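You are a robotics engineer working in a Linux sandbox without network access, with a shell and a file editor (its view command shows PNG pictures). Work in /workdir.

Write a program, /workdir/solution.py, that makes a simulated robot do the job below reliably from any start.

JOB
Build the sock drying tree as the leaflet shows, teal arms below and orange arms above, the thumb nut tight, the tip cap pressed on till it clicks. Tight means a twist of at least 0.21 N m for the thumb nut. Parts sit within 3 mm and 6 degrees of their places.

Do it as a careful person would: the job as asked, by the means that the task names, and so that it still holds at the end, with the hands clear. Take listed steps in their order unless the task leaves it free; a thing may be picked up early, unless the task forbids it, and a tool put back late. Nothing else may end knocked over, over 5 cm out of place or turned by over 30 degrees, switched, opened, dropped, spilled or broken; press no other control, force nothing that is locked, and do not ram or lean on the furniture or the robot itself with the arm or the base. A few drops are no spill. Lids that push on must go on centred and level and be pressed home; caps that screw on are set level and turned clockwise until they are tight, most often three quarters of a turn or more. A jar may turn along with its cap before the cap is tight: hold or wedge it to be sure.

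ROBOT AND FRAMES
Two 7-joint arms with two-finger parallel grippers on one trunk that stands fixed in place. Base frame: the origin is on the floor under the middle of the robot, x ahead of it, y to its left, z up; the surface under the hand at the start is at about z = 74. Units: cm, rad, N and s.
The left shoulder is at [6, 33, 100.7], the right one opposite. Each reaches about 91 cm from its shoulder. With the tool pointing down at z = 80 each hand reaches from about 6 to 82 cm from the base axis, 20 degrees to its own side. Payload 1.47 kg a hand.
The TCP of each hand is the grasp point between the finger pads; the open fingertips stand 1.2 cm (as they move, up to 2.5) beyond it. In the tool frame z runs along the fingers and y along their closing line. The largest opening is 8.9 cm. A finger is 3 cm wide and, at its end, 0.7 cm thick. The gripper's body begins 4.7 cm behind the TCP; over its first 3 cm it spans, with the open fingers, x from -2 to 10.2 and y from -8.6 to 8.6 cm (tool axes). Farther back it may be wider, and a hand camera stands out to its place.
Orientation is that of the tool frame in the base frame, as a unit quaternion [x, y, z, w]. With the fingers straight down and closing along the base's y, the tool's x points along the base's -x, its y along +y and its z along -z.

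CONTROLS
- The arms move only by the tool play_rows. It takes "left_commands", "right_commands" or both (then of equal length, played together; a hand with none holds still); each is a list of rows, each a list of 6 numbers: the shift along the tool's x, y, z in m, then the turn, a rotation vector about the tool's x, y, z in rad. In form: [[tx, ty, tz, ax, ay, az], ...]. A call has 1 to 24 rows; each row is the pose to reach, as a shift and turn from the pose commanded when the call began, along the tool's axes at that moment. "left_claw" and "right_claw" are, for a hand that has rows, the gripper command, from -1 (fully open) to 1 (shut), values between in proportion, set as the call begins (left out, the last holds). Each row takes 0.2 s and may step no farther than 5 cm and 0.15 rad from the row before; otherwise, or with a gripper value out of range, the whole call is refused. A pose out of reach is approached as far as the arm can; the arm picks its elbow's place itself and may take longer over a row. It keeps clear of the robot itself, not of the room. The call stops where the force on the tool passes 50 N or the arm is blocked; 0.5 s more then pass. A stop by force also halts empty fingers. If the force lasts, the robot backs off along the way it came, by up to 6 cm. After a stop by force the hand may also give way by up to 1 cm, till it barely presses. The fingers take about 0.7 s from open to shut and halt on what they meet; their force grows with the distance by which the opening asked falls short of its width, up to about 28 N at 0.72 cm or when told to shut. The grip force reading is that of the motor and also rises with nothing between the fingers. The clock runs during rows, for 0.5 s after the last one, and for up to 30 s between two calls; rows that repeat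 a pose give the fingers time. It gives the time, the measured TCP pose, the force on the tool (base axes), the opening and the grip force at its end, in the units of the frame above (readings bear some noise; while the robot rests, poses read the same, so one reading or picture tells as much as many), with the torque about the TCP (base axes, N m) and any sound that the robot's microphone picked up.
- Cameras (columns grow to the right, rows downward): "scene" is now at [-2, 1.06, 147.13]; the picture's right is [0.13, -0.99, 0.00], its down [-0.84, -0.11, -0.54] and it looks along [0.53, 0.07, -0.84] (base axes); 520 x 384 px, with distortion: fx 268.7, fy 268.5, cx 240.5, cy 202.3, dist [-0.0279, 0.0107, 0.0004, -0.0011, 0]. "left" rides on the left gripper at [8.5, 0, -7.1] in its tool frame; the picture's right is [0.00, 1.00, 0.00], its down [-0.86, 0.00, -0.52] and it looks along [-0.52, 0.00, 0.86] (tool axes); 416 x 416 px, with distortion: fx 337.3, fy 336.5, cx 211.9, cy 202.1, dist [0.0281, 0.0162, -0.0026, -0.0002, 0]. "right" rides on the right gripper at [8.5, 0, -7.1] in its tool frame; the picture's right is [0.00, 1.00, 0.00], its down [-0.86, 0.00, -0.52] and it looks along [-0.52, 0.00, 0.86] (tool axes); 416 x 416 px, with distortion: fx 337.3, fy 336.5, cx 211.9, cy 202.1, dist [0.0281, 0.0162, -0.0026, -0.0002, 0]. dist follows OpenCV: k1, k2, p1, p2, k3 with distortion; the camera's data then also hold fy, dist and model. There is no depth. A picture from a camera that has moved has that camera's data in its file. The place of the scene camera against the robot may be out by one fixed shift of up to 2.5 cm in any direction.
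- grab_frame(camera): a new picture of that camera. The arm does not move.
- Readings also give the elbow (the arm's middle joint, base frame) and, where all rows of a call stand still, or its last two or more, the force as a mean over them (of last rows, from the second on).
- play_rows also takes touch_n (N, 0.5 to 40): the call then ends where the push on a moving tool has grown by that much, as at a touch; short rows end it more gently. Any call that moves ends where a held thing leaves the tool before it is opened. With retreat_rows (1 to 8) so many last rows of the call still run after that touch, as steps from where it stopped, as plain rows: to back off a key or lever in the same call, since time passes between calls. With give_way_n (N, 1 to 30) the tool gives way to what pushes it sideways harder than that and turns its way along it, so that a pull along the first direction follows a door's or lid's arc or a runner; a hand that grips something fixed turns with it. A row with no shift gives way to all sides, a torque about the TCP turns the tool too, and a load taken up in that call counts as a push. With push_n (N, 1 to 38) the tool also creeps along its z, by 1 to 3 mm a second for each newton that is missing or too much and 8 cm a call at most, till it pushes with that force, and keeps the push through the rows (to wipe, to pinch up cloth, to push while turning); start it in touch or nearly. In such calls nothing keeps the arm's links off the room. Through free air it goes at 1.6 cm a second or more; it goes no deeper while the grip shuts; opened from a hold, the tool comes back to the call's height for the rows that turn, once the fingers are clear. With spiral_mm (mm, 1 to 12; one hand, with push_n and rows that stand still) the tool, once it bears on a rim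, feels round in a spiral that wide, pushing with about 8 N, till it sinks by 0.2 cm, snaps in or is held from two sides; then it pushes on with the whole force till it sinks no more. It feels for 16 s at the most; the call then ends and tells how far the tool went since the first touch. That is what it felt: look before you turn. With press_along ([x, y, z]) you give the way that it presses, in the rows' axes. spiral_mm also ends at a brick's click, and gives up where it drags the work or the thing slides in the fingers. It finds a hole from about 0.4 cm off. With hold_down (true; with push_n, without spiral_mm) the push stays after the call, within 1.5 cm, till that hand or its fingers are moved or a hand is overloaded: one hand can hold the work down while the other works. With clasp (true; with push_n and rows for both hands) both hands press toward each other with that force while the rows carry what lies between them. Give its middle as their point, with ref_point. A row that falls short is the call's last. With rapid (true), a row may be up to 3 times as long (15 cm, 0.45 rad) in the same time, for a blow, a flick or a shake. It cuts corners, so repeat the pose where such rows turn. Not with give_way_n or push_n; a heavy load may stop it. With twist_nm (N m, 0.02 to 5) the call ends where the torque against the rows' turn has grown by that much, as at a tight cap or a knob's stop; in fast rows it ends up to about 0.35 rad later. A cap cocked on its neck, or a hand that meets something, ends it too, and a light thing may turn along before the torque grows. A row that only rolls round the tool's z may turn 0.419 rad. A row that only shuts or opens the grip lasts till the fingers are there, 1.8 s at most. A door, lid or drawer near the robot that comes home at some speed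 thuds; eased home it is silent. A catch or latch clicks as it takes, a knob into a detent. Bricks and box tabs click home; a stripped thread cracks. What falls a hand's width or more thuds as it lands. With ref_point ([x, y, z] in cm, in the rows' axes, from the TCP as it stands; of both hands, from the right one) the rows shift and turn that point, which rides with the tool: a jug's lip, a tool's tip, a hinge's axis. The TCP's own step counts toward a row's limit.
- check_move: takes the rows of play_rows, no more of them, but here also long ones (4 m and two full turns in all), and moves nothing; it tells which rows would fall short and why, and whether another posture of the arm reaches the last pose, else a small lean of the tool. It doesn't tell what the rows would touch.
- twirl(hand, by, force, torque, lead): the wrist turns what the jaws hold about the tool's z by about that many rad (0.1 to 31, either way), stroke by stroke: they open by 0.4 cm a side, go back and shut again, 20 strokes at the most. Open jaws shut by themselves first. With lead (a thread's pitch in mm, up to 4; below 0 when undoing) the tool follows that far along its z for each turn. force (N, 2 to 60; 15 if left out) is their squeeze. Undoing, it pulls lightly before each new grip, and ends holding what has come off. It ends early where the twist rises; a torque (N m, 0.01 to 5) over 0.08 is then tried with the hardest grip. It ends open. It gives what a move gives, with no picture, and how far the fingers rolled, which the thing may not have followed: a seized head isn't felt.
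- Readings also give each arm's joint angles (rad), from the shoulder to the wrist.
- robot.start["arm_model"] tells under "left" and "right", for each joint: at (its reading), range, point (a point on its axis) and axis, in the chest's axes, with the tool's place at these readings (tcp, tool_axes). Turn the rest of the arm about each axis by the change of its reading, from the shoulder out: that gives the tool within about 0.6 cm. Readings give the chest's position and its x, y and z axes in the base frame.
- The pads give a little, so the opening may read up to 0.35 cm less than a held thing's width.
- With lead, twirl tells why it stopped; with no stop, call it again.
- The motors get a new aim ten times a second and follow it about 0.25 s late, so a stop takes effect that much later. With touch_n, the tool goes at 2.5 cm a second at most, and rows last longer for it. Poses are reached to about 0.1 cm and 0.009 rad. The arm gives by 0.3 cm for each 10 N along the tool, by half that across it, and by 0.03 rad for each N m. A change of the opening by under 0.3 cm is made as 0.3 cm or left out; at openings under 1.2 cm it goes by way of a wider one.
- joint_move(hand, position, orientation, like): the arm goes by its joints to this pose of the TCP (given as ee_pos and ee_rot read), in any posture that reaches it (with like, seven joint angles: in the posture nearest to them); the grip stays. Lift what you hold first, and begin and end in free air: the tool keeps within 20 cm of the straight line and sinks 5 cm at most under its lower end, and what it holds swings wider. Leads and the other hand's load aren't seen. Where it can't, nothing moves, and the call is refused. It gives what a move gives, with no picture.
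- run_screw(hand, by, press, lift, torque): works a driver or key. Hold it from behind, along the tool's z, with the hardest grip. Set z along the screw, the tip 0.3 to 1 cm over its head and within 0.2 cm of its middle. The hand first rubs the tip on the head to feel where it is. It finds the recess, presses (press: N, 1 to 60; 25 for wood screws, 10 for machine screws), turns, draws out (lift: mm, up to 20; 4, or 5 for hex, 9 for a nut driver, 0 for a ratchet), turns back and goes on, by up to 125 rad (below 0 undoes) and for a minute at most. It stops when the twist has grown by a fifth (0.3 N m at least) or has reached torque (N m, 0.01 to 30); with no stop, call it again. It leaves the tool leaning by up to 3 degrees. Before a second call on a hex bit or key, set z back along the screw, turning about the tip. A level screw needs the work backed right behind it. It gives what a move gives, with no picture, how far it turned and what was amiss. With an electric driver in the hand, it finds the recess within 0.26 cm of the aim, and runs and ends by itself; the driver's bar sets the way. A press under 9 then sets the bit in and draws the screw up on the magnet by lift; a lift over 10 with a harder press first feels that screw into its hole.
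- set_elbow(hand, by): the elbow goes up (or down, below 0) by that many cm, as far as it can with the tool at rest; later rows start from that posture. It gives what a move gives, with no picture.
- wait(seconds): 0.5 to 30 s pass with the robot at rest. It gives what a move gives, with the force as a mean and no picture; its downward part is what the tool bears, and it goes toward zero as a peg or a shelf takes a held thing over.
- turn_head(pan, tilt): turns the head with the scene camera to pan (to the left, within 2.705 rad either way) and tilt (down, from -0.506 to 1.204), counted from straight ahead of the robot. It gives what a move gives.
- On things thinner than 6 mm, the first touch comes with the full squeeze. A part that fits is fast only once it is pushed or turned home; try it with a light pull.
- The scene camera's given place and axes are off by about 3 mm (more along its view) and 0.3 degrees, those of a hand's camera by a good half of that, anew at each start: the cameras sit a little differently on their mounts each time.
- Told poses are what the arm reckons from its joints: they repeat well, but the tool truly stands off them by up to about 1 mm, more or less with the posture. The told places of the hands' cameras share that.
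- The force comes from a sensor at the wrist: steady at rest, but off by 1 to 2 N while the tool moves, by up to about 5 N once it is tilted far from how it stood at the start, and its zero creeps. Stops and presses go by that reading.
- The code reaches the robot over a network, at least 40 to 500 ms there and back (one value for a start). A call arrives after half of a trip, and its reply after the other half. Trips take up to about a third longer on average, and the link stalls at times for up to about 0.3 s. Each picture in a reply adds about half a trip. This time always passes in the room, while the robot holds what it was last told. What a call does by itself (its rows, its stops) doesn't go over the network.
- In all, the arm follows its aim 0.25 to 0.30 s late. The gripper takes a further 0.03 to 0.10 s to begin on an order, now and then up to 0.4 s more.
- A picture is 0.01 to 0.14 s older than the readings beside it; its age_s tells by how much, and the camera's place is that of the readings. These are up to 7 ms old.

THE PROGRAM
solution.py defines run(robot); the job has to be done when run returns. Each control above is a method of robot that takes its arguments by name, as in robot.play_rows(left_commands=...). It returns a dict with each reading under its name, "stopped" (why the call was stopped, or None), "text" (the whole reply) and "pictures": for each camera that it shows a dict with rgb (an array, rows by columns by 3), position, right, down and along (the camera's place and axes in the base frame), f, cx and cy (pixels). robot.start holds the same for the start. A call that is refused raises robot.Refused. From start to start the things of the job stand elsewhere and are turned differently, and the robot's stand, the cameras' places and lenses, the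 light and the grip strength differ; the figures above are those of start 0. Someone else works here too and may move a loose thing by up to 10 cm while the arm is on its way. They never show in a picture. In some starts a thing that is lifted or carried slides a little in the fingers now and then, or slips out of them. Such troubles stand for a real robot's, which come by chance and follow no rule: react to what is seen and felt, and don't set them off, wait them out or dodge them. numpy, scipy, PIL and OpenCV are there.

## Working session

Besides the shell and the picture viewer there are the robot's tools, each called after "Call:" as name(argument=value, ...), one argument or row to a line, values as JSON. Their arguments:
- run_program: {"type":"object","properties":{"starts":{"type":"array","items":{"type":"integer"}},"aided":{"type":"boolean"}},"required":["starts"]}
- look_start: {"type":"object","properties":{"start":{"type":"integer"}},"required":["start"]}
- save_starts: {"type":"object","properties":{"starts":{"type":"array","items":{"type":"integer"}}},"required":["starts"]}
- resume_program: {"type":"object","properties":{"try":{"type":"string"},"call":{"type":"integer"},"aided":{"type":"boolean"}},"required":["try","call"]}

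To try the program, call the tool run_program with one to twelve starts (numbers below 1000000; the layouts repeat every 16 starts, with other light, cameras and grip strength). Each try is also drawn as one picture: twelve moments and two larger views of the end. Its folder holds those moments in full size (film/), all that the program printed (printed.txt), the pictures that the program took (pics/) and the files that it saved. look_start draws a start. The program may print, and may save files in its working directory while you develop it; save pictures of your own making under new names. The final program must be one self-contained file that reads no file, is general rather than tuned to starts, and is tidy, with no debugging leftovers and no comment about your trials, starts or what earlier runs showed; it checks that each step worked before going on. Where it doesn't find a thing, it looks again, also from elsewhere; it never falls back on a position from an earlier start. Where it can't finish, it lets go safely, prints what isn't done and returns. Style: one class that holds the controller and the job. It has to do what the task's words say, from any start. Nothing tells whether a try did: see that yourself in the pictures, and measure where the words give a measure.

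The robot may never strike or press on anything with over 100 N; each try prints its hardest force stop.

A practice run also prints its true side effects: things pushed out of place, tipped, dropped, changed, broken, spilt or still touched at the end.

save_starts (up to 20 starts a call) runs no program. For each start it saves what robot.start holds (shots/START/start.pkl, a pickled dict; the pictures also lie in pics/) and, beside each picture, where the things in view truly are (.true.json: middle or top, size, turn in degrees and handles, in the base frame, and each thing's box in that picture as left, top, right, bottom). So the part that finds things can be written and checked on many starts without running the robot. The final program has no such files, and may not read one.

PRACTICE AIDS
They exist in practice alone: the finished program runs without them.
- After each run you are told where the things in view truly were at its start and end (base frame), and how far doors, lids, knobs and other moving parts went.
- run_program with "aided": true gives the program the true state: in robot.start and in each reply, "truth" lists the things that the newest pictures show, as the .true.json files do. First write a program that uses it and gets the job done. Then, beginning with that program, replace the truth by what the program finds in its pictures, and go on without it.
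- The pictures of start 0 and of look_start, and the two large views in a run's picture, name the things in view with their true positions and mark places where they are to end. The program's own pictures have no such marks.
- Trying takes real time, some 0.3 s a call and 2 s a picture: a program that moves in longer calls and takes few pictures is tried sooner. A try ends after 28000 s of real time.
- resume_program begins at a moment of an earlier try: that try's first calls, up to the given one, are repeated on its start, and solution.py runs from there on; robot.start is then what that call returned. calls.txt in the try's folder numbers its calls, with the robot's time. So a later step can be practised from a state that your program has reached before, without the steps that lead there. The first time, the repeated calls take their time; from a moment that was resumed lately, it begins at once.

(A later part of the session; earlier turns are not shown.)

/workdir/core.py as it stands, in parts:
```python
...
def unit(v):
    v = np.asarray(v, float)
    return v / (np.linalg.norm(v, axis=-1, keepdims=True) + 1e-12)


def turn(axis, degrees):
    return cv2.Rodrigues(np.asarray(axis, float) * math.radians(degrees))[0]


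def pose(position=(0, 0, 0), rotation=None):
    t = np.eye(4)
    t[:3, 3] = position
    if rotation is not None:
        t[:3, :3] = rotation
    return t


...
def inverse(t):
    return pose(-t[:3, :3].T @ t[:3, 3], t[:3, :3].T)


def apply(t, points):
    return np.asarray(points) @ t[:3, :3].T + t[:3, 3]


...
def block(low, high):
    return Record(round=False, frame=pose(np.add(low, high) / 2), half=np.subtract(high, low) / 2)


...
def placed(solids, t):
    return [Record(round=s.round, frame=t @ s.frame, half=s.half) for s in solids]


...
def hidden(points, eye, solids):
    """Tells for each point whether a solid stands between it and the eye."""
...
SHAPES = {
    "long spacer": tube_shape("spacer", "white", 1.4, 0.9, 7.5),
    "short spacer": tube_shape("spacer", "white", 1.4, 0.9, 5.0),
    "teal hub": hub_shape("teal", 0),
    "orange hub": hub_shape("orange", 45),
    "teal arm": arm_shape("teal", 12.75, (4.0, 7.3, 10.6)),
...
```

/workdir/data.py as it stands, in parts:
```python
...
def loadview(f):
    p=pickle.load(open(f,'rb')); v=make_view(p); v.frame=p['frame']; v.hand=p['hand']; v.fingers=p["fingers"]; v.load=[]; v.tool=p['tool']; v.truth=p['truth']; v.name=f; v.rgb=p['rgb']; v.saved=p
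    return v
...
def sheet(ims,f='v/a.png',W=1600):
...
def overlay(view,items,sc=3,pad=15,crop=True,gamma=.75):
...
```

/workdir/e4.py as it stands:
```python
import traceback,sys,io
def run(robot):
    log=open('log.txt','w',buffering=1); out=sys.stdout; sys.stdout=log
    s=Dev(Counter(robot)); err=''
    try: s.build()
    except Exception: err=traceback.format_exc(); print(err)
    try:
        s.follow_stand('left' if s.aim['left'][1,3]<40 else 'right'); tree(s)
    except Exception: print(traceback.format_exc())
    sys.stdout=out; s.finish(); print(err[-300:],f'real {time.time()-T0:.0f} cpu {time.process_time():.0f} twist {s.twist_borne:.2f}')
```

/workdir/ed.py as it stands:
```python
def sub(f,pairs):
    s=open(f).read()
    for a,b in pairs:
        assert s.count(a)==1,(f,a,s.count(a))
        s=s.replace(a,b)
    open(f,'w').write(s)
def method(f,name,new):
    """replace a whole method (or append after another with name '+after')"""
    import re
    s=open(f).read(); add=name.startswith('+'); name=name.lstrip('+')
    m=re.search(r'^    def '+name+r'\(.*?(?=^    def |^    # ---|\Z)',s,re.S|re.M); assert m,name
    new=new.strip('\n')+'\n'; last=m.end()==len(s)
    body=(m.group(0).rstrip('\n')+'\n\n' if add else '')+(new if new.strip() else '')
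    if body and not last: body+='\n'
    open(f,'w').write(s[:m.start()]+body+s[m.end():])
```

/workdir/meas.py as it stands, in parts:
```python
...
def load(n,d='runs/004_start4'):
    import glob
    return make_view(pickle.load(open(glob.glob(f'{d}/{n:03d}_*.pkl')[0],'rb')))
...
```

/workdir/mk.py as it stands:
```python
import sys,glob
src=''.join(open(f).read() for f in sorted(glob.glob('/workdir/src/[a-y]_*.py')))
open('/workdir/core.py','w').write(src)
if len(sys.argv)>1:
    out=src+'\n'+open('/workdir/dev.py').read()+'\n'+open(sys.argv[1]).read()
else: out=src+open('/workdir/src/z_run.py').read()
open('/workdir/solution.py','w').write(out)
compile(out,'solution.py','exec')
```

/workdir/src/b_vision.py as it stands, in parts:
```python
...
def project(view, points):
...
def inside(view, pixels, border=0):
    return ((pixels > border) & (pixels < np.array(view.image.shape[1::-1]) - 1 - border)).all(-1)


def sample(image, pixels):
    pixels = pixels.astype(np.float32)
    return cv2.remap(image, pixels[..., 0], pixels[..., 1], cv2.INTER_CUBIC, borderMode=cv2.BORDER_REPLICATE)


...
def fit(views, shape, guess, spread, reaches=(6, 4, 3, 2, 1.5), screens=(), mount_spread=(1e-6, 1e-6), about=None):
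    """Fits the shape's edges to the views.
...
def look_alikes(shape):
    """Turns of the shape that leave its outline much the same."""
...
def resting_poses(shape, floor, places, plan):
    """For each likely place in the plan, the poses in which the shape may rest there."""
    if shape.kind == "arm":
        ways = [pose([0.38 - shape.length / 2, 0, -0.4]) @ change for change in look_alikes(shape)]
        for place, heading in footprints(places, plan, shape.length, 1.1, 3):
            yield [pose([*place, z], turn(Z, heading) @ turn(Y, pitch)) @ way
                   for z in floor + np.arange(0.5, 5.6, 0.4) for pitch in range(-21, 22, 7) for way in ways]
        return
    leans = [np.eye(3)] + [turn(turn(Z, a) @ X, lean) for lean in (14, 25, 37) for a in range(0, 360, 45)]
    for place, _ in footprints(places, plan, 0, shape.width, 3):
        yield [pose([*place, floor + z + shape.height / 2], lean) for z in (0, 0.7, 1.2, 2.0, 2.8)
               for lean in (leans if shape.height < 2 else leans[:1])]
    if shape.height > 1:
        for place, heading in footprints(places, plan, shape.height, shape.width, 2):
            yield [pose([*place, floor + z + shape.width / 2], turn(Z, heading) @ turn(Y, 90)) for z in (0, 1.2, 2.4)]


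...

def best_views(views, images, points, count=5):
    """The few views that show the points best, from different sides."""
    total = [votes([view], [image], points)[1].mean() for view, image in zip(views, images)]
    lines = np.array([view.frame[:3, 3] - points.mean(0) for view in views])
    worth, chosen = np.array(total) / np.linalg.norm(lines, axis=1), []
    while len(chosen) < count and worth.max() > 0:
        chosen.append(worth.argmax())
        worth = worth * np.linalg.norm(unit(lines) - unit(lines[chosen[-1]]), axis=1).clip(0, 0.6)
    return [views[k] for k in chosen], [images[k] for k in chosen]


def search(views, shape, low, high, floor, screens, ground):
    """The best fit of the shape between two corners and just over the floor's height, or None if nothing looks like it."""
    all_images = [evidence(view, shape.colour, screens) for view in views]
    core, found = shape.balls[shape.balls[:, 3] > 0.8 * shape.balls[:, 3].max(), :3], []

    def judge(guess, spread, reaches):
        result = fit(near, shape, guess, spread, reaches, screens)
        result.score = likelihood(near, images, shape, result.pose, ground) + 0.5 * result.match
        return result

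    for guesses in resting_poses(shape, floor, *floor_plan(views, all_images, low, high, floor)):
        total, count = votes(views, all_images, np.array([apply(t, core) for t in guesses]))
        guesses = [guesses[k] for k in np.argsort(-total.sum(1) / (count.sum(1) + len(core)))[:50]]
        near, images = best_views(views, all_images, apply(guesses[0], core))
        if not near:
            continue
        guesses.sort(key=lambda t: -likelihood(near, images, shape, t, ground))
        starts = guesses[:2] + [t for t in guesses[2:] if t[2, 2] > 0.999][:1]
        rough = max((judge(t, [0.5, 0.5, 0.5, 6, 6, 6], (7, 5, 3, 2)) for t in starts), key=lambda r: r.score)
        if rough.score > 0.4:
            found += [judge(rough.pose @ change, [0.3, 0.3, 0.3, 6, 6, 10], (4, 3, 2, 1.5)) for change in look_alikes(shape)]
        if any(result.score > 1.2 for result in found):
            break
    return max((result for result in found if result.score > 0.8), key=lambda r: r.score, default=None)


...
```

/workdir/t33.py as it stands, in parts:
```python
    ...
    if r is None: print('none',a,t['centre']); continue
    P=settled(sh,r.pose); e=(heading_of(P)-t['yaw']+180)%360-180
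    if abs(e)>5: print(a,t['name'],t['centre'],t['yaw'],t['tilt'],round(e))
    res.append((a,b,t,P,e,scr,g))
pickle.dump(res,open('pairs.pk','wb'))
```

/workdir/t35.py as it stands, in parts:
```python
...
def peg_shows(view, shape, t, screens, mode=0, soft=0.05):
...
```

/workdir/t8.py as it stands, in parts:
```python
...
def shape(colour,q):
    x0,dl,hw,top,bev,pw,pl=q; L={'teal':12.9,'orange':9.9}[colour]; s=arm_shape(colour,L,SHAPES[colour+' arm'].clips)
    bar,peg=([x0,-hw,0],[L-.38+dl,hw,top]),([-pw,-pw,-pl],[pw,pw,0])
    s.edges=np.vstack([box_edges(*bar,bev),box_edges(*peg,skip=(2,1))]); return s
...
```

```bash
cd /workdir && awk '/== 10 /,/== 11 /' runs/031_start38/log.txt | cut -c1-190; awk '/== 15 /,0' runs/031_start38/log.txt | cut -c1-190 | tail -42; python3 - <<'EOF'
import json
for t in json.load(open('shots/6/pics/000_scene.true.json'))['things']: print(t['name'],t.get('centre') or t.get('middle'),t.get('yaw'),t.get('tilt'))
EOF
```

```text
== 10 t=1343.8 calls=700
 1304/231 pick name=orange arm hand=right at=[31.77 -20.3 79.03] grasp=[4.06 0 1.17] tilt=30 cost=2.37
 1325/231 grip views=1 match=0.61 count=38 change=[-0.11 -0.07 -0.02 0.11 1.58 0.13]
 1325/232 stand match=0.82 count=67 shift=[0.07 0.03 -0.02]
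 1348/232 touch caught=1.00 depth=2.00 first=0.94
 1391/232 spiral got=[-0.05 -0.23 -1.5] why=ght hand): it sank and bears again, or is held from two sides; the com
 1401/232 sink got=[-0.01 -0.21 -1.59] force=[0.1 0.3 0.4]
 1407/232 stand match=0.79 count=70 shift=[0.01 0 -0.04]
 1408/232 confirm step=[-0.02 -0.02 0.01 0.46 4.17 1.73] match=0.84 count=51 filled=0.08
 1410/232 stand match=0.79 count=104 shift=[0.04 0.06 0.01]
 1410/232 confirm step=[0.11 -0.11 0.08 0.25 7.91 -1.72] match=0.53 count=134 filled=0.73
 1413/233 stand match=0.87 count=60 shift=[-0.06 -0.07 0]
 1413/233 confirm step=[0.12 0 0.2 -0.1 8.08 -1.93] match=0.49 count=234 filled=0.84
 1470/242 pick name=orange arm hand=right at=[27.24 -20.31 78.99] grasp=[4.06 0 1.17] tilt=30 cost=2.36
 1492/243 grip views=1 match=0.74 count=43 change=[0.02 0.02 -0.19 -0.02 -0.96 -0.03]
 1492/243 stand match=0.82 count=67 shift=[0.03 0.04 -0.02]
 1506/243 touch caught=1.00 depth=2.00 first=0.10
 1618/243 spiral got=[-0.73 -0.15 -0.41] why=None
   heard: thud 798
 1726/243 spiral got=[-0.99 0.04 -0.89] why=None
 1733/243 grip views=1 match=0.82 count=40 change=[0.03 0.02 -0.13 -0.03 -0.21 -0.04]
 1733/243 stand match=0.73 count=67 shift=[-0.04 -0.02 -0.01]
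 1747/243 grip views=2 match=0.66 count=102 change=[0.06 0.02 -0.04 -0.01 0.42 -0.02]
 1754/243 touch caught=1.00 depth=2.00 first=1.21
 1758/243 sink got=[0.05 -0.02 -2.1] force=[0.5 0.6 -0.2]
 1763/243 stand match=0.79 count=70 shift=[0.03 -0.02 -0.03]
 1763/243 confirm step=[0.04 -0.05 0.04 0.27 4.16 -1.69] match=0.65 count=57 filled=0.19
 1765/244 stand match=0.76 count=104 shift=[0.05 0.06 0.01]
 1766/244 confirm step=[0.05 -0.1 0.06 0.61 4.21 -1.43] match=0.83 count=150 filled=0.79
    orange arm [41.32  2.82 94.33] yaw -46.4 tilt 4.3 | truth ([41.4, 2.8, 94.3], -46.0, 4)
== 11 t=1570.5 calls=820
 3706/445 no plan name=tip cap at=[21.39 22.27 74.94] axis=[-0.96 0.29 0.02]
 3734/457 pick name=tip cap hand=right at=[21.46 22.22 75.18] grasp=[0.52 0.14 1.83] tilt=15 cost=4.10
 3743/457 wrong width gap=2.48
 3745/457 close failed error=[-0.04 -0.02 -0.01 0.29 -0.11 -0.07]
 3757/464 come near at=[40 -42 112]
   slow travel True 8 [ 40. -42. 112.]
 3786/471 no plan name=tip cap at=[21.4 22.61 74.97] axis=[-0.97 0.22 0.05]
 3788/473 pick name=tip cap hand=right at=[21.4 22.61 74.97] grasp=[0 2.1 -0.2] tilt=90 cost=8.11
 3807/474 grip views=1 match=0.91 count=47 change=[0.01 -0.14 -0.01 1.02 0.02 -0]
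 3818/474 put down name=tip cap at=[27.62 28.32 76.15]
   slow travel True 5 [ 40. -42. 112.]
 3853/486 pick name=tip cap hand=right at=[27.14 28.35 76.31] grasp=[0 2.03 1.17] tilt=75 cost=9.22
 3880/488 grip views=1 match=0.91 count=55 change=[0.04 -0.15 -0.1 4.02 -0.04 0.01]
 3880/488 stand match=0.88 count=17 shift=[0.05 0.1 -0.01]
 3886/488 touch caught=1.20 depth=1.55 first=0.97
 3905/488 spiral got=[0.02 -0.26 -1.75] why=ght hand): it sank and bears again, or is held from two sides; the com
 3910/488 sink got=[0.02 -0.28 -1.56] force=[5.3 1.4 -1.8]
 3934/488 push force=[0.9 -1.5 12.6] at=[36.78 7.56 103.32] clicks=0
 3944/488 push force=[0.5 -0.5 20.5] at=[36.77 7.53 103.3] clicks=0
   heard: snap 1528
 3954/488 push force=[0.4 -1.5 27.5] at=[36.73 7.49 103.2] clicks=1
 3968/488 stand match=0.92 count=132 shift=[-0.03 -0.03 0.01]
 3968/488 confirm step=[-0.04 0.05 -0.03 0.35 -0.46 -0] match=0.97 count=31 filled=0.86
    tip cap [36.78  7.46 99.81] yaw -165.0 tilt 0.6 | truth ([36.8, 7.4, 99.7], -176.0, 0)
== 16 t=3185.9 calls=1532
 3976/491 follow match=0.91 step=[-0.03 0.07 -0.03 -0.01 0 -0.01]
   long spacer [ 0.1  -0.06 81.9 ] -116.0 0
   teal hub [ 0.2  -0.06 86.5 ] -93.0 0
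   teal clip arm [-0.2  -8.16 86.4 ] -93.0 0
   teal clip arm [-7.9   0.34 86.4 ] 177.0 0
   teal clip arm [ 0.5   7.94 86.4 ] 87.0 1
   teal clip arm [ 8.2  -0.46 86.4 ] -3.0 0
   lock disc [ 0.2  -0.06 88.5 ] -5.0 0
   short spacer [ 0.1  -0.16 91.3 ] 10.0 180
   orange hub [ 0.1  -0.16 94.6 ] -91.0 0
   orange clip arm [ 4.7  -4.86 94.5 ] -47.0 0
   orange clip arm [ 4.8   4.44 94.5 ] 45.0 0
   orange clip arm [-4.6   4.44 94.5 ] 137.0 0
   orange clip arm [-4.6  -4.66 94.5 ] -136.0 0
   lock disc [ 0.1  -0.06 96.6 ] -118.0 0
   thumb nut [ 0.1  -0.16 97.6 ] 74.0 0
   yellow tip cap [ 0.1  -0.16 99.7 ] -176.0 0
long spacer [53.4, 20.9, 78.9] 151.0 0
teal hub [49.6, 40.0, 76.0] -93.0 0
teal clip arm [26.7, 34.0, 77.6] -80.0 4
teal clip arm [37.7, 37.8, 76.9] -179.0 0
teal clip arm [36.3, 28.3, 77.5] 90.0 0
teal clip arm [40.8, 28.3, 77.5] 90.0 0
lock disc [49.3, 27.7, 76.3] -90.0 0
short spacer [58.2, 0.3, 75.4] 96.0 90
orange hub [54.8, -35.6, 75.7] -124.0 19
orange clip arm [27.3, -20.4, 77.5] -90.0 0
orange clip arm [31.8, -20.4, 77.5] -90.0 0
orange clip arm [27.6, -31.1, 76.9] -150.0 0
orange clip arm [44.6, -18.5, 76.9] -90.0 0
lock disc [49.3, -21.3, 76.3] -90.0 0
thumb nut [26.8, 8.4, 75.9] 153.0 0
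yellow tip cap [21.5, 22.2, 75.0] -107.0 90
```

```bash
cd /workdir && cat > t36.py <<'EOF'
from data import *
import sys
ims=[]
for f in sorted(glob.glob('runs/031_start38/*.pkl'))[160:200]:
    p=pickle.load(open(f,'rb'))
    if p['fitted']==10:
        print(f[-13:],p['t'],p['held'] and p['held'][0],[(t['centre'],t['yaw'],t['tilt']) for t in p['truth'] if 'orange' in t['name'] and t['centre'][2]>85])
EOF
python3 t36.py
```

```text
161_right.pkl 1349.5 None [([36.8, 7.5, 94.7], -92.0, 3), ([32.1, 3.1, 94.2], -137.0, 6)]
162_right.pkl 1354.9 None [([36.8, 7.5, 94.7], -92.0, 3), ([32.1, 3.1, 94.2], -137.0, 6)]
163_right.pkl 1362.4 None [([36.8, 7.5, 94.7], -92.0, 3), ([32.1, 3.1, 94.2], -137.0, 6)]
164_right.pkl 1373.8 orange arm [([36.8, 7.5, 94.7], -92.0, 3), ([41.5, 2.7, 97.4], -45.0, 13), ([32.1, 3.1, 94.1], -137.0, 6)]
165_right.pkl 1392.1 None [([36.8, 7.5, 94.7], -91.0, 2), ([41.3, 2.8, 94.4], -46.0, 13), ([32.1, 3.0, 94.3], -136.0, 4)]
166_right.pkl 1395.5 None [([36.8, 7.5, 94.7], -91.0, 2), ([41.3, 2.8, 94.4], -46.0, 13), ([32.1, 3.0, 94.3], -136.0, 4)]
167_right.pkl 1399.7 None [([36.8, 7.5, 94.7], -91.0, 2), ([41.3, 2.8, 94.4], -46.0, 13), ([32.1, 3.0, 94.3], -136.0, 4)]
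168_right.pkl 1409.5 None [([36.8, 7.5, 94.7], -91.0, 2), ([41.3, 2.8, 94.4], -46.0, 13), ([32.1, 3.0, 94.3], -136.0, 4)]
169_right.pkl 1413.4 None [([36.8, 7.5, 94.7], -91.0, 2), ([41.3, 2.8, 94.4], -46.0, 13), ([32.1, 3.0, 94.3], -136.0, 4)]
/170_left.pkl 1424.6 None [([36.8, 7.5, 94.7], -91.0, 2), ([41.3, 2.8, 94.4], -46.0, 13), ([32.1, 3.0, 94.3], -136.0, 4)]
/171_left.pkl 1429.4 None [([36.8, 7.5, 94.7], -91.0, 2), ([41.3, 2.8, 94.4], -46.0, 13), ([32.1, 3.0, 94.3], -136.0, 4)]
/172_left.pkl 1435.2 None [([36.8, 7.5, 94.7], -91.0, 2), ([41.3, 2.8, 94.4], -46.0, 13), ([32.1, 3.0, 94.3], -136.0, 4)]
/173_left.pkl 1438.5 None [([36.8, 7.5, 94.7], -91.0, 2), ([41.3, 2.8, 94.4], -46.0, 13), ([32.1, 3.0, 94.3], -136.0, 4)]
/174_left.pkl 1441.7 None [([36.8, 7.5, 94.7], -91.0, 2), ([41.3, 2.8, 94.4], -46.0, 13), ([32.1, 3.0, 94.3], -136.0, 4)]
/175_left.pkl 1445.7 None [([36.8, 7.5, 94.7], -91.0, 2), ([41.3, 2.8, 94.4], -46.0, 13), ([32.1, 3.0, 94.3], -136.0, 4)]
176_right.pkl 1455.1 None [([36.8, 7.5, 94.7], -91.0, 2), ([41.3, 2.8, 94.4], -46.0, 13), ([32.1, 3.0, 94.3], -136.0, 4)]
177_right.pkl 1460.6 None [([36.8, 7.5, 94.7], -91.0, 2), ([41.3, 2.8, 94.4], -46.0, 13), ([32.1, 3.0, 94.3], -136.0, 4)]
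178_right.pkl 1466.4 None [([36.8, 7.5, 94.7], -91.0, 2), ([41.3, 2.8, 94.4], -46.0, 13), ([32.1, 3.0, 94.3], -136.0, 4)]
179_right.pkl 1469.5 None [([36.8, 7.5, 94.7], -91.0, 2), ([41.3, 2.8, 94.4], -46.0, 13), ([32.1, 3.0, 94.3], -136.0, 4)]
180_right.pkl 1472.7 None [([36.8, 7.5, 94.7], -91.0, 2), ([41.3, 2.8, 94.4], -46.0, 13), ([32.1, 3.0, 94.3], -136.0, 4)]
181_right.pkl 1476.7 None [([36.8, 7.5, 94.7], -91.0, 2), ([41.3, 2.8, 94.4], -46.0, 13), ([32.1, 3.0, 94.3], -136.0, 4)]
182_right.pkl 1488.6 None [([36.8, 7.5, 94.7], -91.0, 2), ([41.3, 2.8, 94.4], -46.0, 13), ([32.1, 3.0, 94.3], -136.0, 4)]
183_right.pkl 1500.2 orange arm [([36.8, 7.5, 94.7], -92.0, 2), ([41.4, 2.9, 98.6], -45.0, 0), ([41.3, 2.8, 94.4], -46.0, 13), ([32.1, 3.0, 94.3], -137.0, 4)]
184_right.pkl 1541.3 orange arm [([36.8, 7.5, 94.6], -93.0, 1), ([41.5, 2.9, 98.6], -45.0, 2), ([32.0, 3.2, 94.3], -138.0, 4)]
185_right.pkl 1541.3 orange arm [([36.8, 7.5, 94.6], -93.0, 1), ([41.5, 2.9, 98.6], -45.0, 2), ([32.0, 3.2, 94.3], -138.0, 4)]
/186_left.pkl 1549.4 None [([36.8, 7.5, 94.6], -93.0, 1), ([41.5, 2.9, 98.6], -45.0, 2), ([32.0, 3.2, 94.3], -138.0, 4)]
187_right.pkl 1567.1 None [([36.9, 7.5, 94.7], -91.0, 2), ([41.4, 2.8, 94.3], -46.0, 4), ([32.1, 3.0, 94.3], -137.0, 4)]
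188_right.pkl 1570.5 None [([36.9, 7.5, 94.7], -91.0, 2), ([41.4, 2.8, 94.3], -46.0, 4), ([32.1, 3.0, 94.3], -137.0, 4)]
```

```bash
cd /workdir && cat t16.py; for r in 031_start41 031_start45 031_start47; do echo == $r; grep "^ST\|^A \|^B \|^C \|sides" runs/$r/log.txt | grep -v "slow 0.[1-9]0 \|gripped" | cut -c1-175 | awk '/^C /{c=1} c||/placed|open|tried/' ; done
```

```text
import pickle,glob,sys,numpy as np
last=None; cur={}
for f in sorted(glob.glob(f'runs/{sys.argv[1]}/*.pkl')):
    p=pickle.load(open(f,'rb'))
    if p['fitted']<13: continue
    S=p['stand'][:3,3]
    for t in p['truth']:
        c=np.array(t['centre'])-S
        if abs(c[0])<10 and abs(c[1])<10 and c[2]>5:
            n=t['name']
            if 'arm' in n: k=n[0]+str(int(round(np.degrees(np.arctan2(c[1],c[0]))/45))%8); cur[k]=(t['yaw']+22.5)%45-22.5
            elif 'hub' in n: cur[n[0]+'H']=(t['yaw']+45)%90-45
            elif 'spacer' in n: cur[n[0]+'S']=t['yaw']
            elif 'nut' in n or 'disc' in n and c[2]>20: cur[n[:2]]=t['yaw']
    s=' '.join(f'{k}:{v:.0f}' for k,v in sorted(cur.items()))
    if s!=last: print(p['t'],p['fitted'],s)
    last=s
== 031_start41
ST placed tw=0.01 [ 0.4 -0.4 -0.5] lo:-90/0@96.7 long:-28 o1:2/3 o3:2/3 o5:2/3 o7:2/3 oH:2/0 tH:0/0 th:122/0@98.3
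ST open tw=0.02 [-0.1 -0.3 -0.2] lo:-99/0@96.6 long:-28 o1:-1/0 o3:-3/0 o5:-3/0 o7:0/0 oH:0/0 tH:0/0 th:67/0@97.6
ST tried tw=0.01 [ 0.  -0.4 -0.1] lo:-99/0@96.6 long:-28 o1:0/0 o3:-4/0 o5:-5/0 o7:0/0 oH:-1/0 tH:0/0 th:67/0@97.6
C snug nip fast
ST loose tw=0.01 [-0.2 -0.4 -0.1] lo:-90/0@96.7 long:-28 o1:2/2 o3:-1/2 o5:-1/2 o7:2/2 oH:0/0 tH:0/0 th:143/0@97.7
 1768/107 sides errors=[0.04 -0.24 -0.24 0.01]
 1794/109 sides errors=[0.07 0.05 -0.1 0.06]
ST straight tw=0.02 [-0.2 -0.4 -0.2] lo:-89/0@96.7 long:-28 o1:3/2 o3:0/2 o5:1/2 o7:2/2 oH:2/0 tH:0/0 th:143/0@97.7
ST stroke 5.12 left 0.15 tw=0.05 [-0.1 -0.2 -0.1] lo:-97/0@96.6 long:-28 o1:1/0 o3:-2/0 o5:-2/0 o7:0/0 oH:0/0 tH:0/0 th:-154/0@97.6
ST stroke 2.02 left 0.05 tw=-0.11 [-0.5 -0.1 -0.3] lo:-99/0@96.6 long:-28 o1:0/0 o3:1/0 o5:-6/0 o7:-2/0 oH:-2/0 tH:0/0 th:92/0@97.6
 1884/111 sides errors=[-0.27 -0.56 -0.03 -0.19]
 1910/113 sides errors=[-0.24 -0.04 -0 -0.16]
 1935/115 sides errors=[-0.02 0.14 0.17 0.01]
ST straight tw=0.01 [-0.3 -0.4 -0.6] lo:-97/0@96.6 long:-27 o1:1/0 o3:3/0 o5:2/0 o7:0/0 oH:0/0 tH:1/0 th:94/0@97.6
ST own 0.33 True tw=-0.18 [ 0.  -0.5 -0.3] lo:-98/0@96.6 long:-27 o1:1/0 o3:3/0 o5:2/0 o7:0/0 oH:0/0 tH:1/0 th:74/0@97.6
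ST open tw=0.01 [-0.3 -0.6 -0.4] lo:-97/0@96.6 long:-27 o1:1/0 o3:3/0 o5:2/0 o7:0/0 oH:0/0 tH:1/0 th:74/0@97.6
ST tried tw=0.01 [-0.2 -0.4 -0.3] lo:-98/0@96.6 long:-27 o1:1/0 o3:2/0 o5:2/0 o7:0/0 oH:0/0 tH:1/0 th:68/0@97.6
== 031_start45
ST placed tw=-0.01 [ 0.1  0.2 -0.2] lo:-75/0@96.7 long:-87 o1:1/3 o3:1/3 o5:1/3 o7:1/3 oH:1/0 tH:0/0 th:80/0@98.3 weig:-90
ST open tw=0.00 [0.1 0.2 0. ] lo:-89/0@96.6 long:-89 o1:-4/0 o3:-9/0 o5:-6/0 o7:1/0 oH:-5/0 tH:-2/0 th:-6/0@97.6 weig:-92
ST tried tw=0.01 [ 0.2 -0.1 -0.3] lo:-89/0@96.6 long:-89 o1:-4/0 o3:-4/0 o5:-5/0 o7:-3/0 oH:-2/0 tH:-2/0 th:-12/0@97.5
C snug nip fast
ST loose tw=-0.01 [ 0.2  0.2 -0.1] lo:-81/0@96.7 long:-89 o1:-1/2 o3:-2/2 o5:-2/2 o7:0/2 oH:-1/0 tH:-2/0 th:70/0@97.7
 2493/180 sides errors=[-0.4 -0.37 -0.15 -0.18]
 2520/182 sides errors=[0.09 -0.06 0.03 -0.06]
ST straight tw=-0.01 [-0.1  0.4 -0.4] lo:-79/0@96.7 long:-89 o1:1/2 o3:0/2 o5:2/2 o7:2/2 oH:1/0 tH:-2/0 th:70/0@97.7
ST stroke 4.87 left 0.15 tw=0.03 [ 1.  -2.9  0.1] lo:-88/0@96.6 long:-90 o1:-1/0 o3:-4/0 o5:-3/0 o7:0/0 oH:0/0 tH:-2/0 th:135/0@97.6
ST stroke 2.05 left 0.05 tw=-0.13 [ 0.3 -0.1 -0.5] lo:-94/0@96.6 long:-90 o1:-3/0 o3:-10/0 o5:-10/0 o7:-2/0 oH:-6/0 tH:-2/0 th:27/0@97.6
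 2622/184 sides errors=[-0.97 -1.05 -0.42 -0.49]
 2645/186 sides errors=[-0.95 -1.03 -0.43 -0.56]
 2663/188 sides errors=[-0.95 -1.04 -0.42 -0.57]
 2681/190 sides errors=[-0.95 -1.03 -0.42 -0.55]
 2699/191 sides errors=[-0.95 -1.02 -0.43 -0.56]
 2717/193 sides errors=[-0.95 -1.03 -0.43 -0.57]
ST straight tw=-0.01 [ 0.  -0.2 -0.7] lo:-94/0@96.6 long:-90 o1:-3/0 o3:-10/0 o5:-10/0 o7:-2/0 oH:-6/0 tH:-2/0 th:27/0@97.6
ST own 0.49 True tw=-0.05 [-0.3  0.1 -0.5] lo:-95/0@96.6 long:-90 o1:-4/0 o3:-11/0 o5:-10/0 o7:-3/0 oH:-6/0 tH:-3/0 th:-3/0@97.6
ST open tw=-0.01 [ 0.   0.4 -0.6] lo:-95/0@96.6 long:-90 o1:-4/0 o3:-11/0 o5:-10/0 o7:-3/0 oH:-6/0 tH:-3/0 th:-3/0@97.6
ST tried tw=-0.01 [-0.1  0.2 -0.7] lo:-95/0@96.6 long:-90 o1:-4/0 o3:-11/0 o5:-10/0 o7:-3/0 oH:-6/0 tH:-3/0 th:-6/0@97.6
== 031_start47
ST placed tw=-0.03 [1.2 0.1 0.4] lo:-165/0@96.7 long:128 o1:1/3 o3:1/3 o5:1/3 o7:1/3 oH:1/0 tH:0/0 th:111/0@98.3
ST open tw=-0.01 [1.1 0.1 0.3] lo:-175/0@96.6 long:127 o1:-1/0 o3:-2/0 o5:-3/0 o7:-1/0 oH:0/0 tH:0/0 th:55/0@97.6
ST tried tw=-0.03 [ 1.2 -0.2  0.1] lo:-180/0@96.6 long:127 o1:-2/0 o3:-6/0 o5:-5/0 o7:2/0 oH:-2/0 tH:0/0 th:48/0@97.6
C snug nip fast
ST loose tw=-0.02 [ 1.2 -0.1  0.1] lo:-171/0@96.7 long:127 o1:1/2 o3:-1/2 o5:-1/2 o7:2/2 oH:0/0 tH:0/0 th:129/0@97.7
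 1862/165 sides errors=[-0.04 -0.28 0.05 -0.22]
 1885/167 sides errors=[0.08 0.05 0.13 0.05]
ST straight tw=-0.01 [0.8 0.4 0.6] lo:-170/0@96.7 long:127 o1:2/2 o3:1/2 o5:2/2 o7:2/2 oH:2/0 tH:0/0 th:129/0@97.7
ST stroke 5.19 left 0.15 tw=-0.03 [0.7 0.3 0.3] lo:-178/0@96.6 long:127 o1:1/0 o3:-1/0 o5:-1/0 o7:1/0 oH:1/0 tH:0/0 th:-169/0@97.6
ST stroke 1.90 left 0.05 tw=-0.09 [0.8 0.  0.3] lo:-179/0@96.6 long:127 o1:0/0 o3:-1/0 o5:-2/0 o7:1/0 oH:1/0 tH:0/0 th:82/0@97.6
 1969/168 sides errors=[-0.01 -0.07 0.02 -0.18]
ST straight tw=0.00 [0.7 0.3 0.5] lo:-179/0@96.6 long:127 o1:0/0 o3:-1/0 o5:-2/0 o7:1/0 oH:1/0 tH:0/0 th:82/0@97.6
ST own 0.54 True tw=-0.20 [0.6 0.4 0.4] lo:-179/0@96.6 long:127 o1:0/0 o3:-1/0 o5:-2/0 o7:0/0 oH:1/0 tH:0/0 th:51/0@97.6
ST open tw=-0.01 [0.7 0.  0.4] lo:-179/0@96.6 long:127 o1:0/0 o3:-1/0 o5:-2/0 o7:1/0 oH:1/0 tH:0/0 th:51/0@97.6
ST tried tw=-0.01 [0.9 0.  0.4] lo:-179/0@96.6 long:127 o1:0/0 o3:-1/0 o5:-2/0 o7:0/0 oH:1/0 tH:0/0 th:48/0@97.6
```

```bash
cd /workdir && cp -r src src_bak5 && cat > p1.py <<'EOF'
from ed import *
sub('src/b_vision.py',[
('''def best_views(views, images, points, count=5):''','''def peg_shows(view, shape, t, screens):
    """Above 0 if the view shows the bar's own tint where an arm at pose t has its peg, below 0 if it shows the background."""
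    eye = view.frame[:3, 3]
    facing = unit(apply(inverse(t @ shape.solids[0].frame), eye))[1]
    side, screens = np.sign(facing), [*view.fingers, *view.load, *screens, *placed(shape.solids[:1], t)]

    def tints(xs, y, zs, more=()):
        points = apply(t, list(itertools.product(xs, [side * y], zs)))
        pixels = project(view, points)
        return unit(sample(view.image, pixels[None])[0] + 3)[inside(view, pixels, 2) & ~hidden(points, eye, [*screens, *more])]

    flank = tints(np.linspace(0, shape.length - 0.8, 40), 0.5, [0.3])
    peg = tints([-0.2, 0, 0.2], 0.2, np.linspace(-0.3, -1.2, 7))
    around = tints(np.linspace(-1.1, 0.8, 9), 0.2, np.linspace(-0.3, -2.3, 9), placed([block([-0.55, -0.55, -1.6], [0.55, 0.55, 0])], t))
    if abs(facing) < 0.25 or min(len(flank), len(around)) < 6:
        return 0.0
    contrast = np.median(flank, 0) - np.median(around, 0)
    strength = contrast @ contrast + 1e-9
    alike = ((peg - np.median(around, 0)) @ contrast / strength).clip(0, 1)
    return (alike - 0.4).sum() / (len(peg) + 3) * strength / (strength + 0.0025)


def right_way_round(views, shape, t, screens):
    """How clearly the views show that an arm at pose t has its peg at this end and not at the other."""
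    if shape.kind != "arm":
        return 1.0
    reverse = t @ look_alikes(shape)[4]
    return float(np.clip(sum(peg_shows(view, shape, t, screens) - peg_shows(view, shape, reverse, screens) for view in views), -1, 1))


def best_views(views, images, points, count=5):'''),
('''    return max((result for result in found if result.score > 0.8), key=lambda r: r.score, default=None)''',
'''    return max((result for result in found if result.score > 0.8), key=lambda r: r.score + 0.2 * r.way_round, default=None)'''),
('''+ 0.5 * result.match
        return result''','''+ 0.5 * result.match
        result.way_round = right_way_round(near, shape, result.pose, screens)
        return result'''),
('for pitch in range(-21, 22, 7)','for pitch in range(-42, 43, 7)'),
])
EOF
python3 p1.py && python3 mk.py e4.py && sed -i 's/if abs(e)>5: print(a,t\[.name.\],t\[.centre.\],t\[.yaw.\],t\[.tilt.\],round(e))/tl=math.degrees(math.acos(P[2,2]))\n    if abs(e)>5 or abs(tl-t["tilt"])>6 or r.way_round<.25: print(a,t["name"],t["centre"],t["yaw"],t["tilt"],round(e),round(tl),round(r.way_round,2))/; s/pairs.pk/pairs2.pk/' t33.py && time python3 t33.py
```

```text
254
runs/026_start16/094_right.pkl orange clip arm [43.0, -23.3, 77.2] -113.0 18 0 24 0.6
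runs/026_start19/132_right.pkl orange clip arm [37.6, -17.1, 76.9] -176.0 0 0 12 0.7
runs/027_start22/054_left.pkl teal clip arm [36.3, 28.3, 77.5] 90.0 0 0 2 0.0
runs/027_start22/097_right.pkl orange clip arm [27.3, -20.3, 77.5] -90.0 0 0 4 0.0
runs/027_start23/070_left.pkl teal clip arm [36.8, 33.3, 77.5] 90.0 0 0 1 0.0
runs/027_start24/042_left.pkl teal clip arm [55.8, 30.2, 75.7] -102.0 0 0 14 0.45
runs/027_start28/044_left.pkl teal clip arm [36.8, 33.3, 77.5] 90.0 0 0 2 0.0
runs/027_start28/082_right.pkl orange clip arm [31.7, -22.7, 77.3] -90.0 6 179 9 0.0
runs/027_start28/103_right.pkl orange clip arm [36.6, -28.4, 76.9] 107.0 0 -1 2 0.0
runs/027_start28/135_right.pkl orange clip arm [36.6, -28.4, 76.9] 107.0 0 0 1 0.0
runs/027_start28/149_right.pkl orange clip arm [36.6, -28.4, 76.9] 107.0 0 0 2 0.0
runs/027_start28/163_right.pkl orange clip arm [36.6, -28.4, 76.9] 107.0 0 -1 2 0.0
runs/027_start28/177_right.pkl orange clip arm [36.6, -28.4, 76.9] 107.0 0 -1 2 0.0
runs/027_start28/191_right.pkl orange clip arm [36.6, -28.4, 76.9] 107.0 0 179 7 0.0
runs/027_start28/205_right.pkl orange clip arm [36.6, -28.4, 76.9] 107.0 0 -1 4 0.0
runs/027_start28/219_right.pkl orange clip arm [36.6, -28.4, 76.9] 107.0 0 179 4 0.0
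runs/027_start28/233_right.pkl orange clip arm [36.6, -28.4, 76.9] 107.0 0 -1 2 0.0
runs/027_start28/247_right.pkl orange clip arm [36.6, -28.4, 76.9] 107.0 0 -1 1 0.0
runs/027_start28/261_right.pkl orange clip arm [36.6, -28.4, 76.9] 107.0 0 -1 4 0.0
runs/027_start28/275_right.pkl orange clip arm [36.6, -28.4, 76.9] 107.0 0 -1 1 0.0
runs/027_start28/289_right.pkl orange clip arm [36.6, -28.4, 76.9] 107.0 0 -1 2 0.0
runs/029_start34/054_left.pkl teal clip arm [37.3, 33.3, 77.5] 90.0 0 -180 3 0.0
runs/029_start34/095_right.pkl orange clip arm [35.2, -24.3, 76.8] 161.0 20 180 20 -0.12
runs/029_start36/094_right.pkl orange clip arm [41.8, -25.3, 77.5] -90.0 0 0 3 0.16
runs/029_start37/105_right.pkl orange clip arm [37.3, -25.3, 77.5] -90.0 0 180 69 0.93
runs/029_start41/111_right.pkl orange clip arm [60.9, -39.7, 75.7] 5.0 0 -1 13 0.7
runs/029_start42/044_left.pkl teal clip arm [31.8, 28.2, 77.5] 90.0 0 0 5 0.0
runs/029_start43/045_left.pkl teal clip arm [37.3, 33.3, 77.5] 90.0 0 0 2 0.0
runs/029_start44/044_left.pkl teal clip arm [36.8, 33.3, 77.5] 90.0 0 0 2 0.0
runs/029_start44/105_right.pkl orange clip arm [31.7, -22.7, 77.3] -90.0 6 -1 4 0.0
runs/029_start44/111_right.pkl orange clip arm [36.6, -28.4, 76.9] 107.0 0 -1 7 0.0
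runs/029_start45/053_left.pkl teal clip arm [27.3, 18.3, 77.5] 90.0 0 0 2 0.0
runs/029_start45/058_left.pkl teal clip arm [38.0, 27.9, 77.3] 89.0 4 -180 7 0.0
runs/029_start46/039_left.pkl teal clip arm [36.8, 33.3, 77.5] 90.0 0 0 1 0.0
runs/031_start38/122_left.pkl teal clip arm [33.6, 3.2, 79.4] 0.0 36 15 18 0.52
none runs/031_start38/125_left.pkl [33.6, 3.2, 79.4]
runs/031_start38/207_left.pkl orange clip arm [47.9, 15.9, 75.7] 170.0 88 1 73 0.84
real	4m30.395s
user	4m23.624s
sys	0m4.555s
```

```bash
cd /workdir && cat > p2.py <<'EOF'
from ed import *
sub('src/b_vision.py',[
('''def right_way_round(views, shape, t, screens):
    """How clearly the views show that an arm at pose t has its peg at this end and not at the other."""
    if shape.kind != "arm":
        return 1.0
    reverse = t @ look_alikes(shape)[4]
    return float(np.clip(sum(peg_shows(view, shape, t, screens) - peg_shows(view, shape, reverse, screens) for view in views), -1, 1))
''','''def end_for_end(shape, t):
    return t @ pose(X * (shape.length - 0.76), turn(Z, 180))


def right_way_round(views, shape, t, screens):
    """How clearly the views show that an arm at pose t has its peg at this end and not at the other."""
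    return sum(peg_shows(view, shape, t, screens) - peg_shows(view, shape, end_for_end(shape, t), screens) for view in views)
'''),
('''    return max((result for result in found if result.score > 0.8), key=lambda r: r.score + 0.2 * r.way_round, default=None)''',
'''    best = max((result for result in found if result.score > 0.8), key=lambda r: r.score, default=None)
    if best is not None and shape.kind == "arm" and right_way_round(views, shape, best.pose, screens) < -0.1:
        return fit(best.views, shape, end_for_end(shape, best.pose), [0.3, 0.3, 0.3, 6, 6, 10], (4, 3, 2, 1.5), screens)
    return best'''),
('''        result.way_round = right_way_round(near, shape, result.pose, screens)
''','''        result.views = near
'''),
])
EOF
python3 p2.py && python3 mk.py e4.py && sed -i 's/^    P=settled/    r.way_round=right_way_round(vs,sh,r.pose,scr)\n    P=settled/; s/if abs(e)>5 or abs(tl-t\["tilt"\])>6 or r.way_round<.25:/if r.way_round and (abs(e)>5 or abs(tl-t["tilt"])>6 or r.way_round<.3):/' t33.py && time python3 t33.py
```

```text
254
runs/026_start16/094_right.pkl orange clip arm [43.0, -23.3, 77.2] -113.0 18 0 24 0.6
runs/026_start19/132_right.pkl orange clip arm [37.6, -17.1, 76.9] -176.0 0 0 12 0.7
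runs/027_start24/042_left.pkl teal clip arm [55.8, 30.2, 75.7] -102.0 0 0 14 0.45
runs/029_start34/095_right.pkl orange clip arm [35.2, -24.3, 76.8] 161.0 20 0 20 -0.31
runs/029_start36/094_right.pkl orange clip arm [41.8, -25.3, 77.5] -90.0 0 0 3 0.16
runs/029_start40/090_right.pkl orange clip arm [27.1, -21.5, 77.5] 89.0 0 0 1 0.29
runs/029_start41/111_right.pkl orange clip arm [60.9, -39.7, 75.7] 5.0 0 -1 13 0.7
runs/029_start42/128_right.pkl orange clip arm [27.3, -21.2, 77.5] 93.0 0 -1 2 0.29
runs/031_start38/122_left.pkl teal clip arm [33.6, 3.2, 79.4] 0.0 36 15 18 0.52
none runs/031_start38/125_left.pkl [33.6, 3.2, 79.4]
runs/031_start38/207_left.pkl orange clip arm [47.9, 15.9, 75.7] 170.0 88 1 73 0.84
real	3m4.477s
user	2m59.635s
sys	0m3.905s
```

```bash
cd /workdir && cat > t37.py <<'EOF'
from data import *
res=pickle.load(open('pairs2.pk','rb')); ims=[]
for a,b,t,P,e,scr,g in res:
    if any(k in a for k in ('029_start34/095','029_start36/094','031_start38/122','031_start38/207')):
        sh=SHAPES['teal arm' if 'teal' in t['name'] else 'orange arm']
        for f in (a,b):
            v=loadview(f); ims.append(overlay(v,[(sh,P)],sc=2,pad=30)); print(f,peg_shows(v,sh,P,scr),peg_shows(v,sh,end_for_end(sh,P),scr),peg_shows(v,sh,P,scr+g[2:]),peg_shows(v,sh,end_for_end(sh,P),scr+g[2:]))
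sheet(ims,W=2000)
EOF
python3 t37.py
```

```text
runs/029_start34/095_right.pkl -0.2571769238976745 -0.1695520310473865 -0.2571769238976745 -0.1695520310473865
runs/029_start34/096_right.pkl -0.19753613143964216 0.0271299687557646 -0.19753613143964216 0.0271299687557646
runs/029_start36/094_right.pkl -0.08046122872237486 -0.2429322758880202 -0.17992594289742098 -0.049104949874661505
runs/029_start36/095_right.pkl 0.0 0.0 0.0 0.0
runs/031_start38/122_left.pkl 0.3499167536533135 -0.16511975675549925 0.3499167536533135 -0.16511975675549925
runs/031_start38/123_left.pkl 0.0 0.0 0.0 0.0
runs/031_start38/207_left.pkl 0.0 0.0 0.0 0.0
runs/031_start38/208_left.pkl 0.5044044583284357 -0.332237549749192 0.5044044583284357 -0.332237549749192
```

View /workdir/v/a.png

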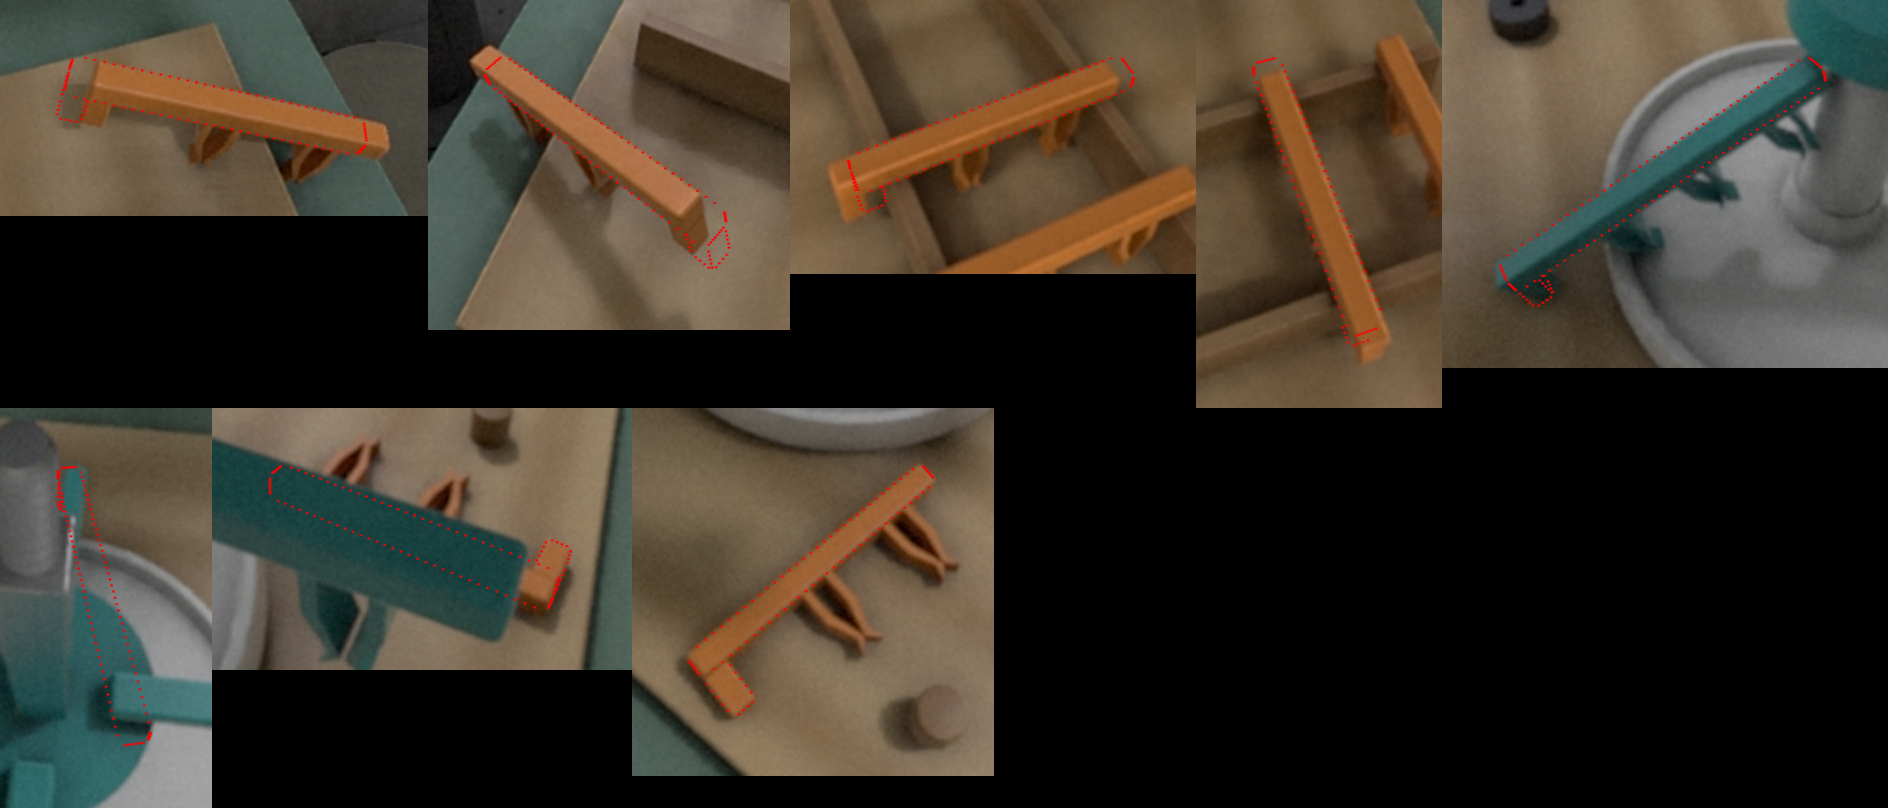

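```bash
cd /workdir && cat > p3.py <<'EOF'
from ed import *
sub('src/b_vision.py',[
('''def end_for_end(shape, t):
    return t @ pose(X * (shape.length - 0.76), turn(Z, 180))


def right_way_round(views, shape, t, screens):
    """How clearly the views show that an arm at pose t has its peg at this end and not at the other."""
    return sum(peg_shows(view, shape, t, screens) - peg_shows(view, shape, end_for_end(shape, t), screens) for view in views)


''',''),
('''    if best is not None and shape.kind == "arm" and right_way_round(views, shape, best.pose, screens) < -0.1:
        return fit(best.views, shape, end_for_end(shape, best.pose), [0.3, 0.3, 0.3, 6, 6, 10], (4, 3, 2, 1.5), screens)
    return best''','''    if best is None or shape.kind != "arm":
        return best
    near, images = best_views(views, all_images, apply(best.pose, core))
    found = [judge(t @ pose(X * shift), [0.3, 0.3, 0.3, 6, 6, 10], (4, 3, 2, 1.5))
             for t in (best.pose, best.pose @ pose(X * (shape.length - 0.76), turn(Z, 180))) for shift in (0, -0.4, 0.4, -0.8, 0.8, -1.2, 1.2)]
    return max(found, key=lambda r: r.score + 0.3 * sum(peg_shows(view, shape, r.pose, screens) for view in near))'''),
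('''        result.views = near
''',''),
])
EOF
python3 p3.py && python3 mk.py e4.py && python3 - <<'EOF'
s=open('t33.py').read()
s=s.replace("r.way_round=right_way_round(vs,sh,r.pose,scr)","r.way_round=sum(peg_shows(v,sh,r.pose,scr) for v in vs)")
i=s.index("    if r.way_round and"); j=s.index("    res.append")
s=s[:i]+"    d=(apply(P,[sh.length/2-.31,0,-.94])-c)@P[:3,:3]\n    if r.way_round and (abs(e)>5 or abs(tl-t['tilt'])>8 or r.way_round<.15 or abs(d[0])>.2 or np.abs(d).max()>.3): print(a,t['name'],t['centre'],t['yaw'],t['tilt'],round(e),round(tl),round(r.way_round,2),d,round(r.score,2))\n"+s[j:]
open('t33.py','w').write(s)
EOF
time python3 t33.py
```

```text
254
runs/026_start16/094_right.pkl orange clip arm [43.0, -23.3, 77.2] -113.0 18 0 24 0.34 [ 0.05 -0.53 -0.12] 1.33
runs/026_start19/110_right.pkl orange clip arm [47.1, -22.3, 76.9] 0.0 0 0 14 0.37 [-0.08  0.51  0.12] 1.39
runs/026_start19/132_right.pkl orange clip arm [37.6, -17.1, 76.9] -176.0 0 0 17 0.33 [ 0.18 -0.59  0.11] 1.17
runs/027_start23/112_right.pkl orange clip arm [60.9, -13.5, 75.7] -101.0 0 0 13 0.41 [-0.1 -0.4  0. ] 1.39
runs/027_start24/042_left.pkl teal clip arm [55.8, 30.2, 75.7] -102.0 0 0 14 0.44 [ 0.21 -0.34  0.15] 1.45
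runs/029_start34/102_right.pkl orange clip arm [61.5, -34.0, 75.7] -6.0 0 0 11 0.47 [0.21 0.23 0.01] 1.32
runs/029_start40/048_left.pkl teal clip arm [31.8, 28.2, 77.5] 90.0 0 0 1 0.49 [0.25 0.01 0.08] 1.37
runs/029_start41/111_right.pkl orange clip arm [60.9, -39.7, 75.7] 5.0 0 0 9 0.48 [-0.07  0.34  0.06] 1.36
runs/029_start42/142_right.pkl orange clip arm [56.5, -28.8, 75.7] -106.0 0 0 1 0.5 [ 0.08 -0.07  0.31] 1.34
runs/029_start42/147_right.pkl orange clip arm [48.4, -20.3, 76.4] -106.0 85 0 88 0.91 [ 0.07 -0.34 -0.11] 1.43
runs/029_start42/180_left.pkl orange clip arm [29.7, 28.5, 75.7] 1.0 88 0 82 0.95 [-0.12  0.41  0.09] 1.34
runs/029_start43/101_right.pkl orange clip arm [63.6, -21.7, 75.7] -165.0 88 0 90 0.97 [ 0.02 -0.33 -0.27] 1.32
runs/029_start45/083_right.pkl teal clip arm [35.1, -5.1, 78.3] 20.0 0 -1 1 0.51 [-0.2  -0.43 -0.55] 1.04
runs/029_start45/114_right.pkl teal clip arm [35.0, -4.7, 78.3] 19.0 0 -3 11 0.4 [0.2  0.19 0.02] 0.93
runs/031_start38/122_left.pkl teal clip arm [33.6, 3.2, 79.4] 0.0 36 15 18 0.35 [ 0.52  1.28 -1.59] 0.99
none runs/031_start38/125_left.pkl [33.6, 3.2, 79.4]
runs/031_start38/207_left.pkl orange clip arm [47.9, 15.9, 75.7] 170.0 88 1 73 0.5 [ 0.11  0.14 -0.04] 1.43
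runs/031_start45/111_right.pkl orange clip arm [40.3, -35.2, 77.5] 96.0 13 0 13 0.48 [0.21 0.08 0.1 ] 1.42
real	5m50.253s
user	5m41.944s
sys	0m4.449s
```

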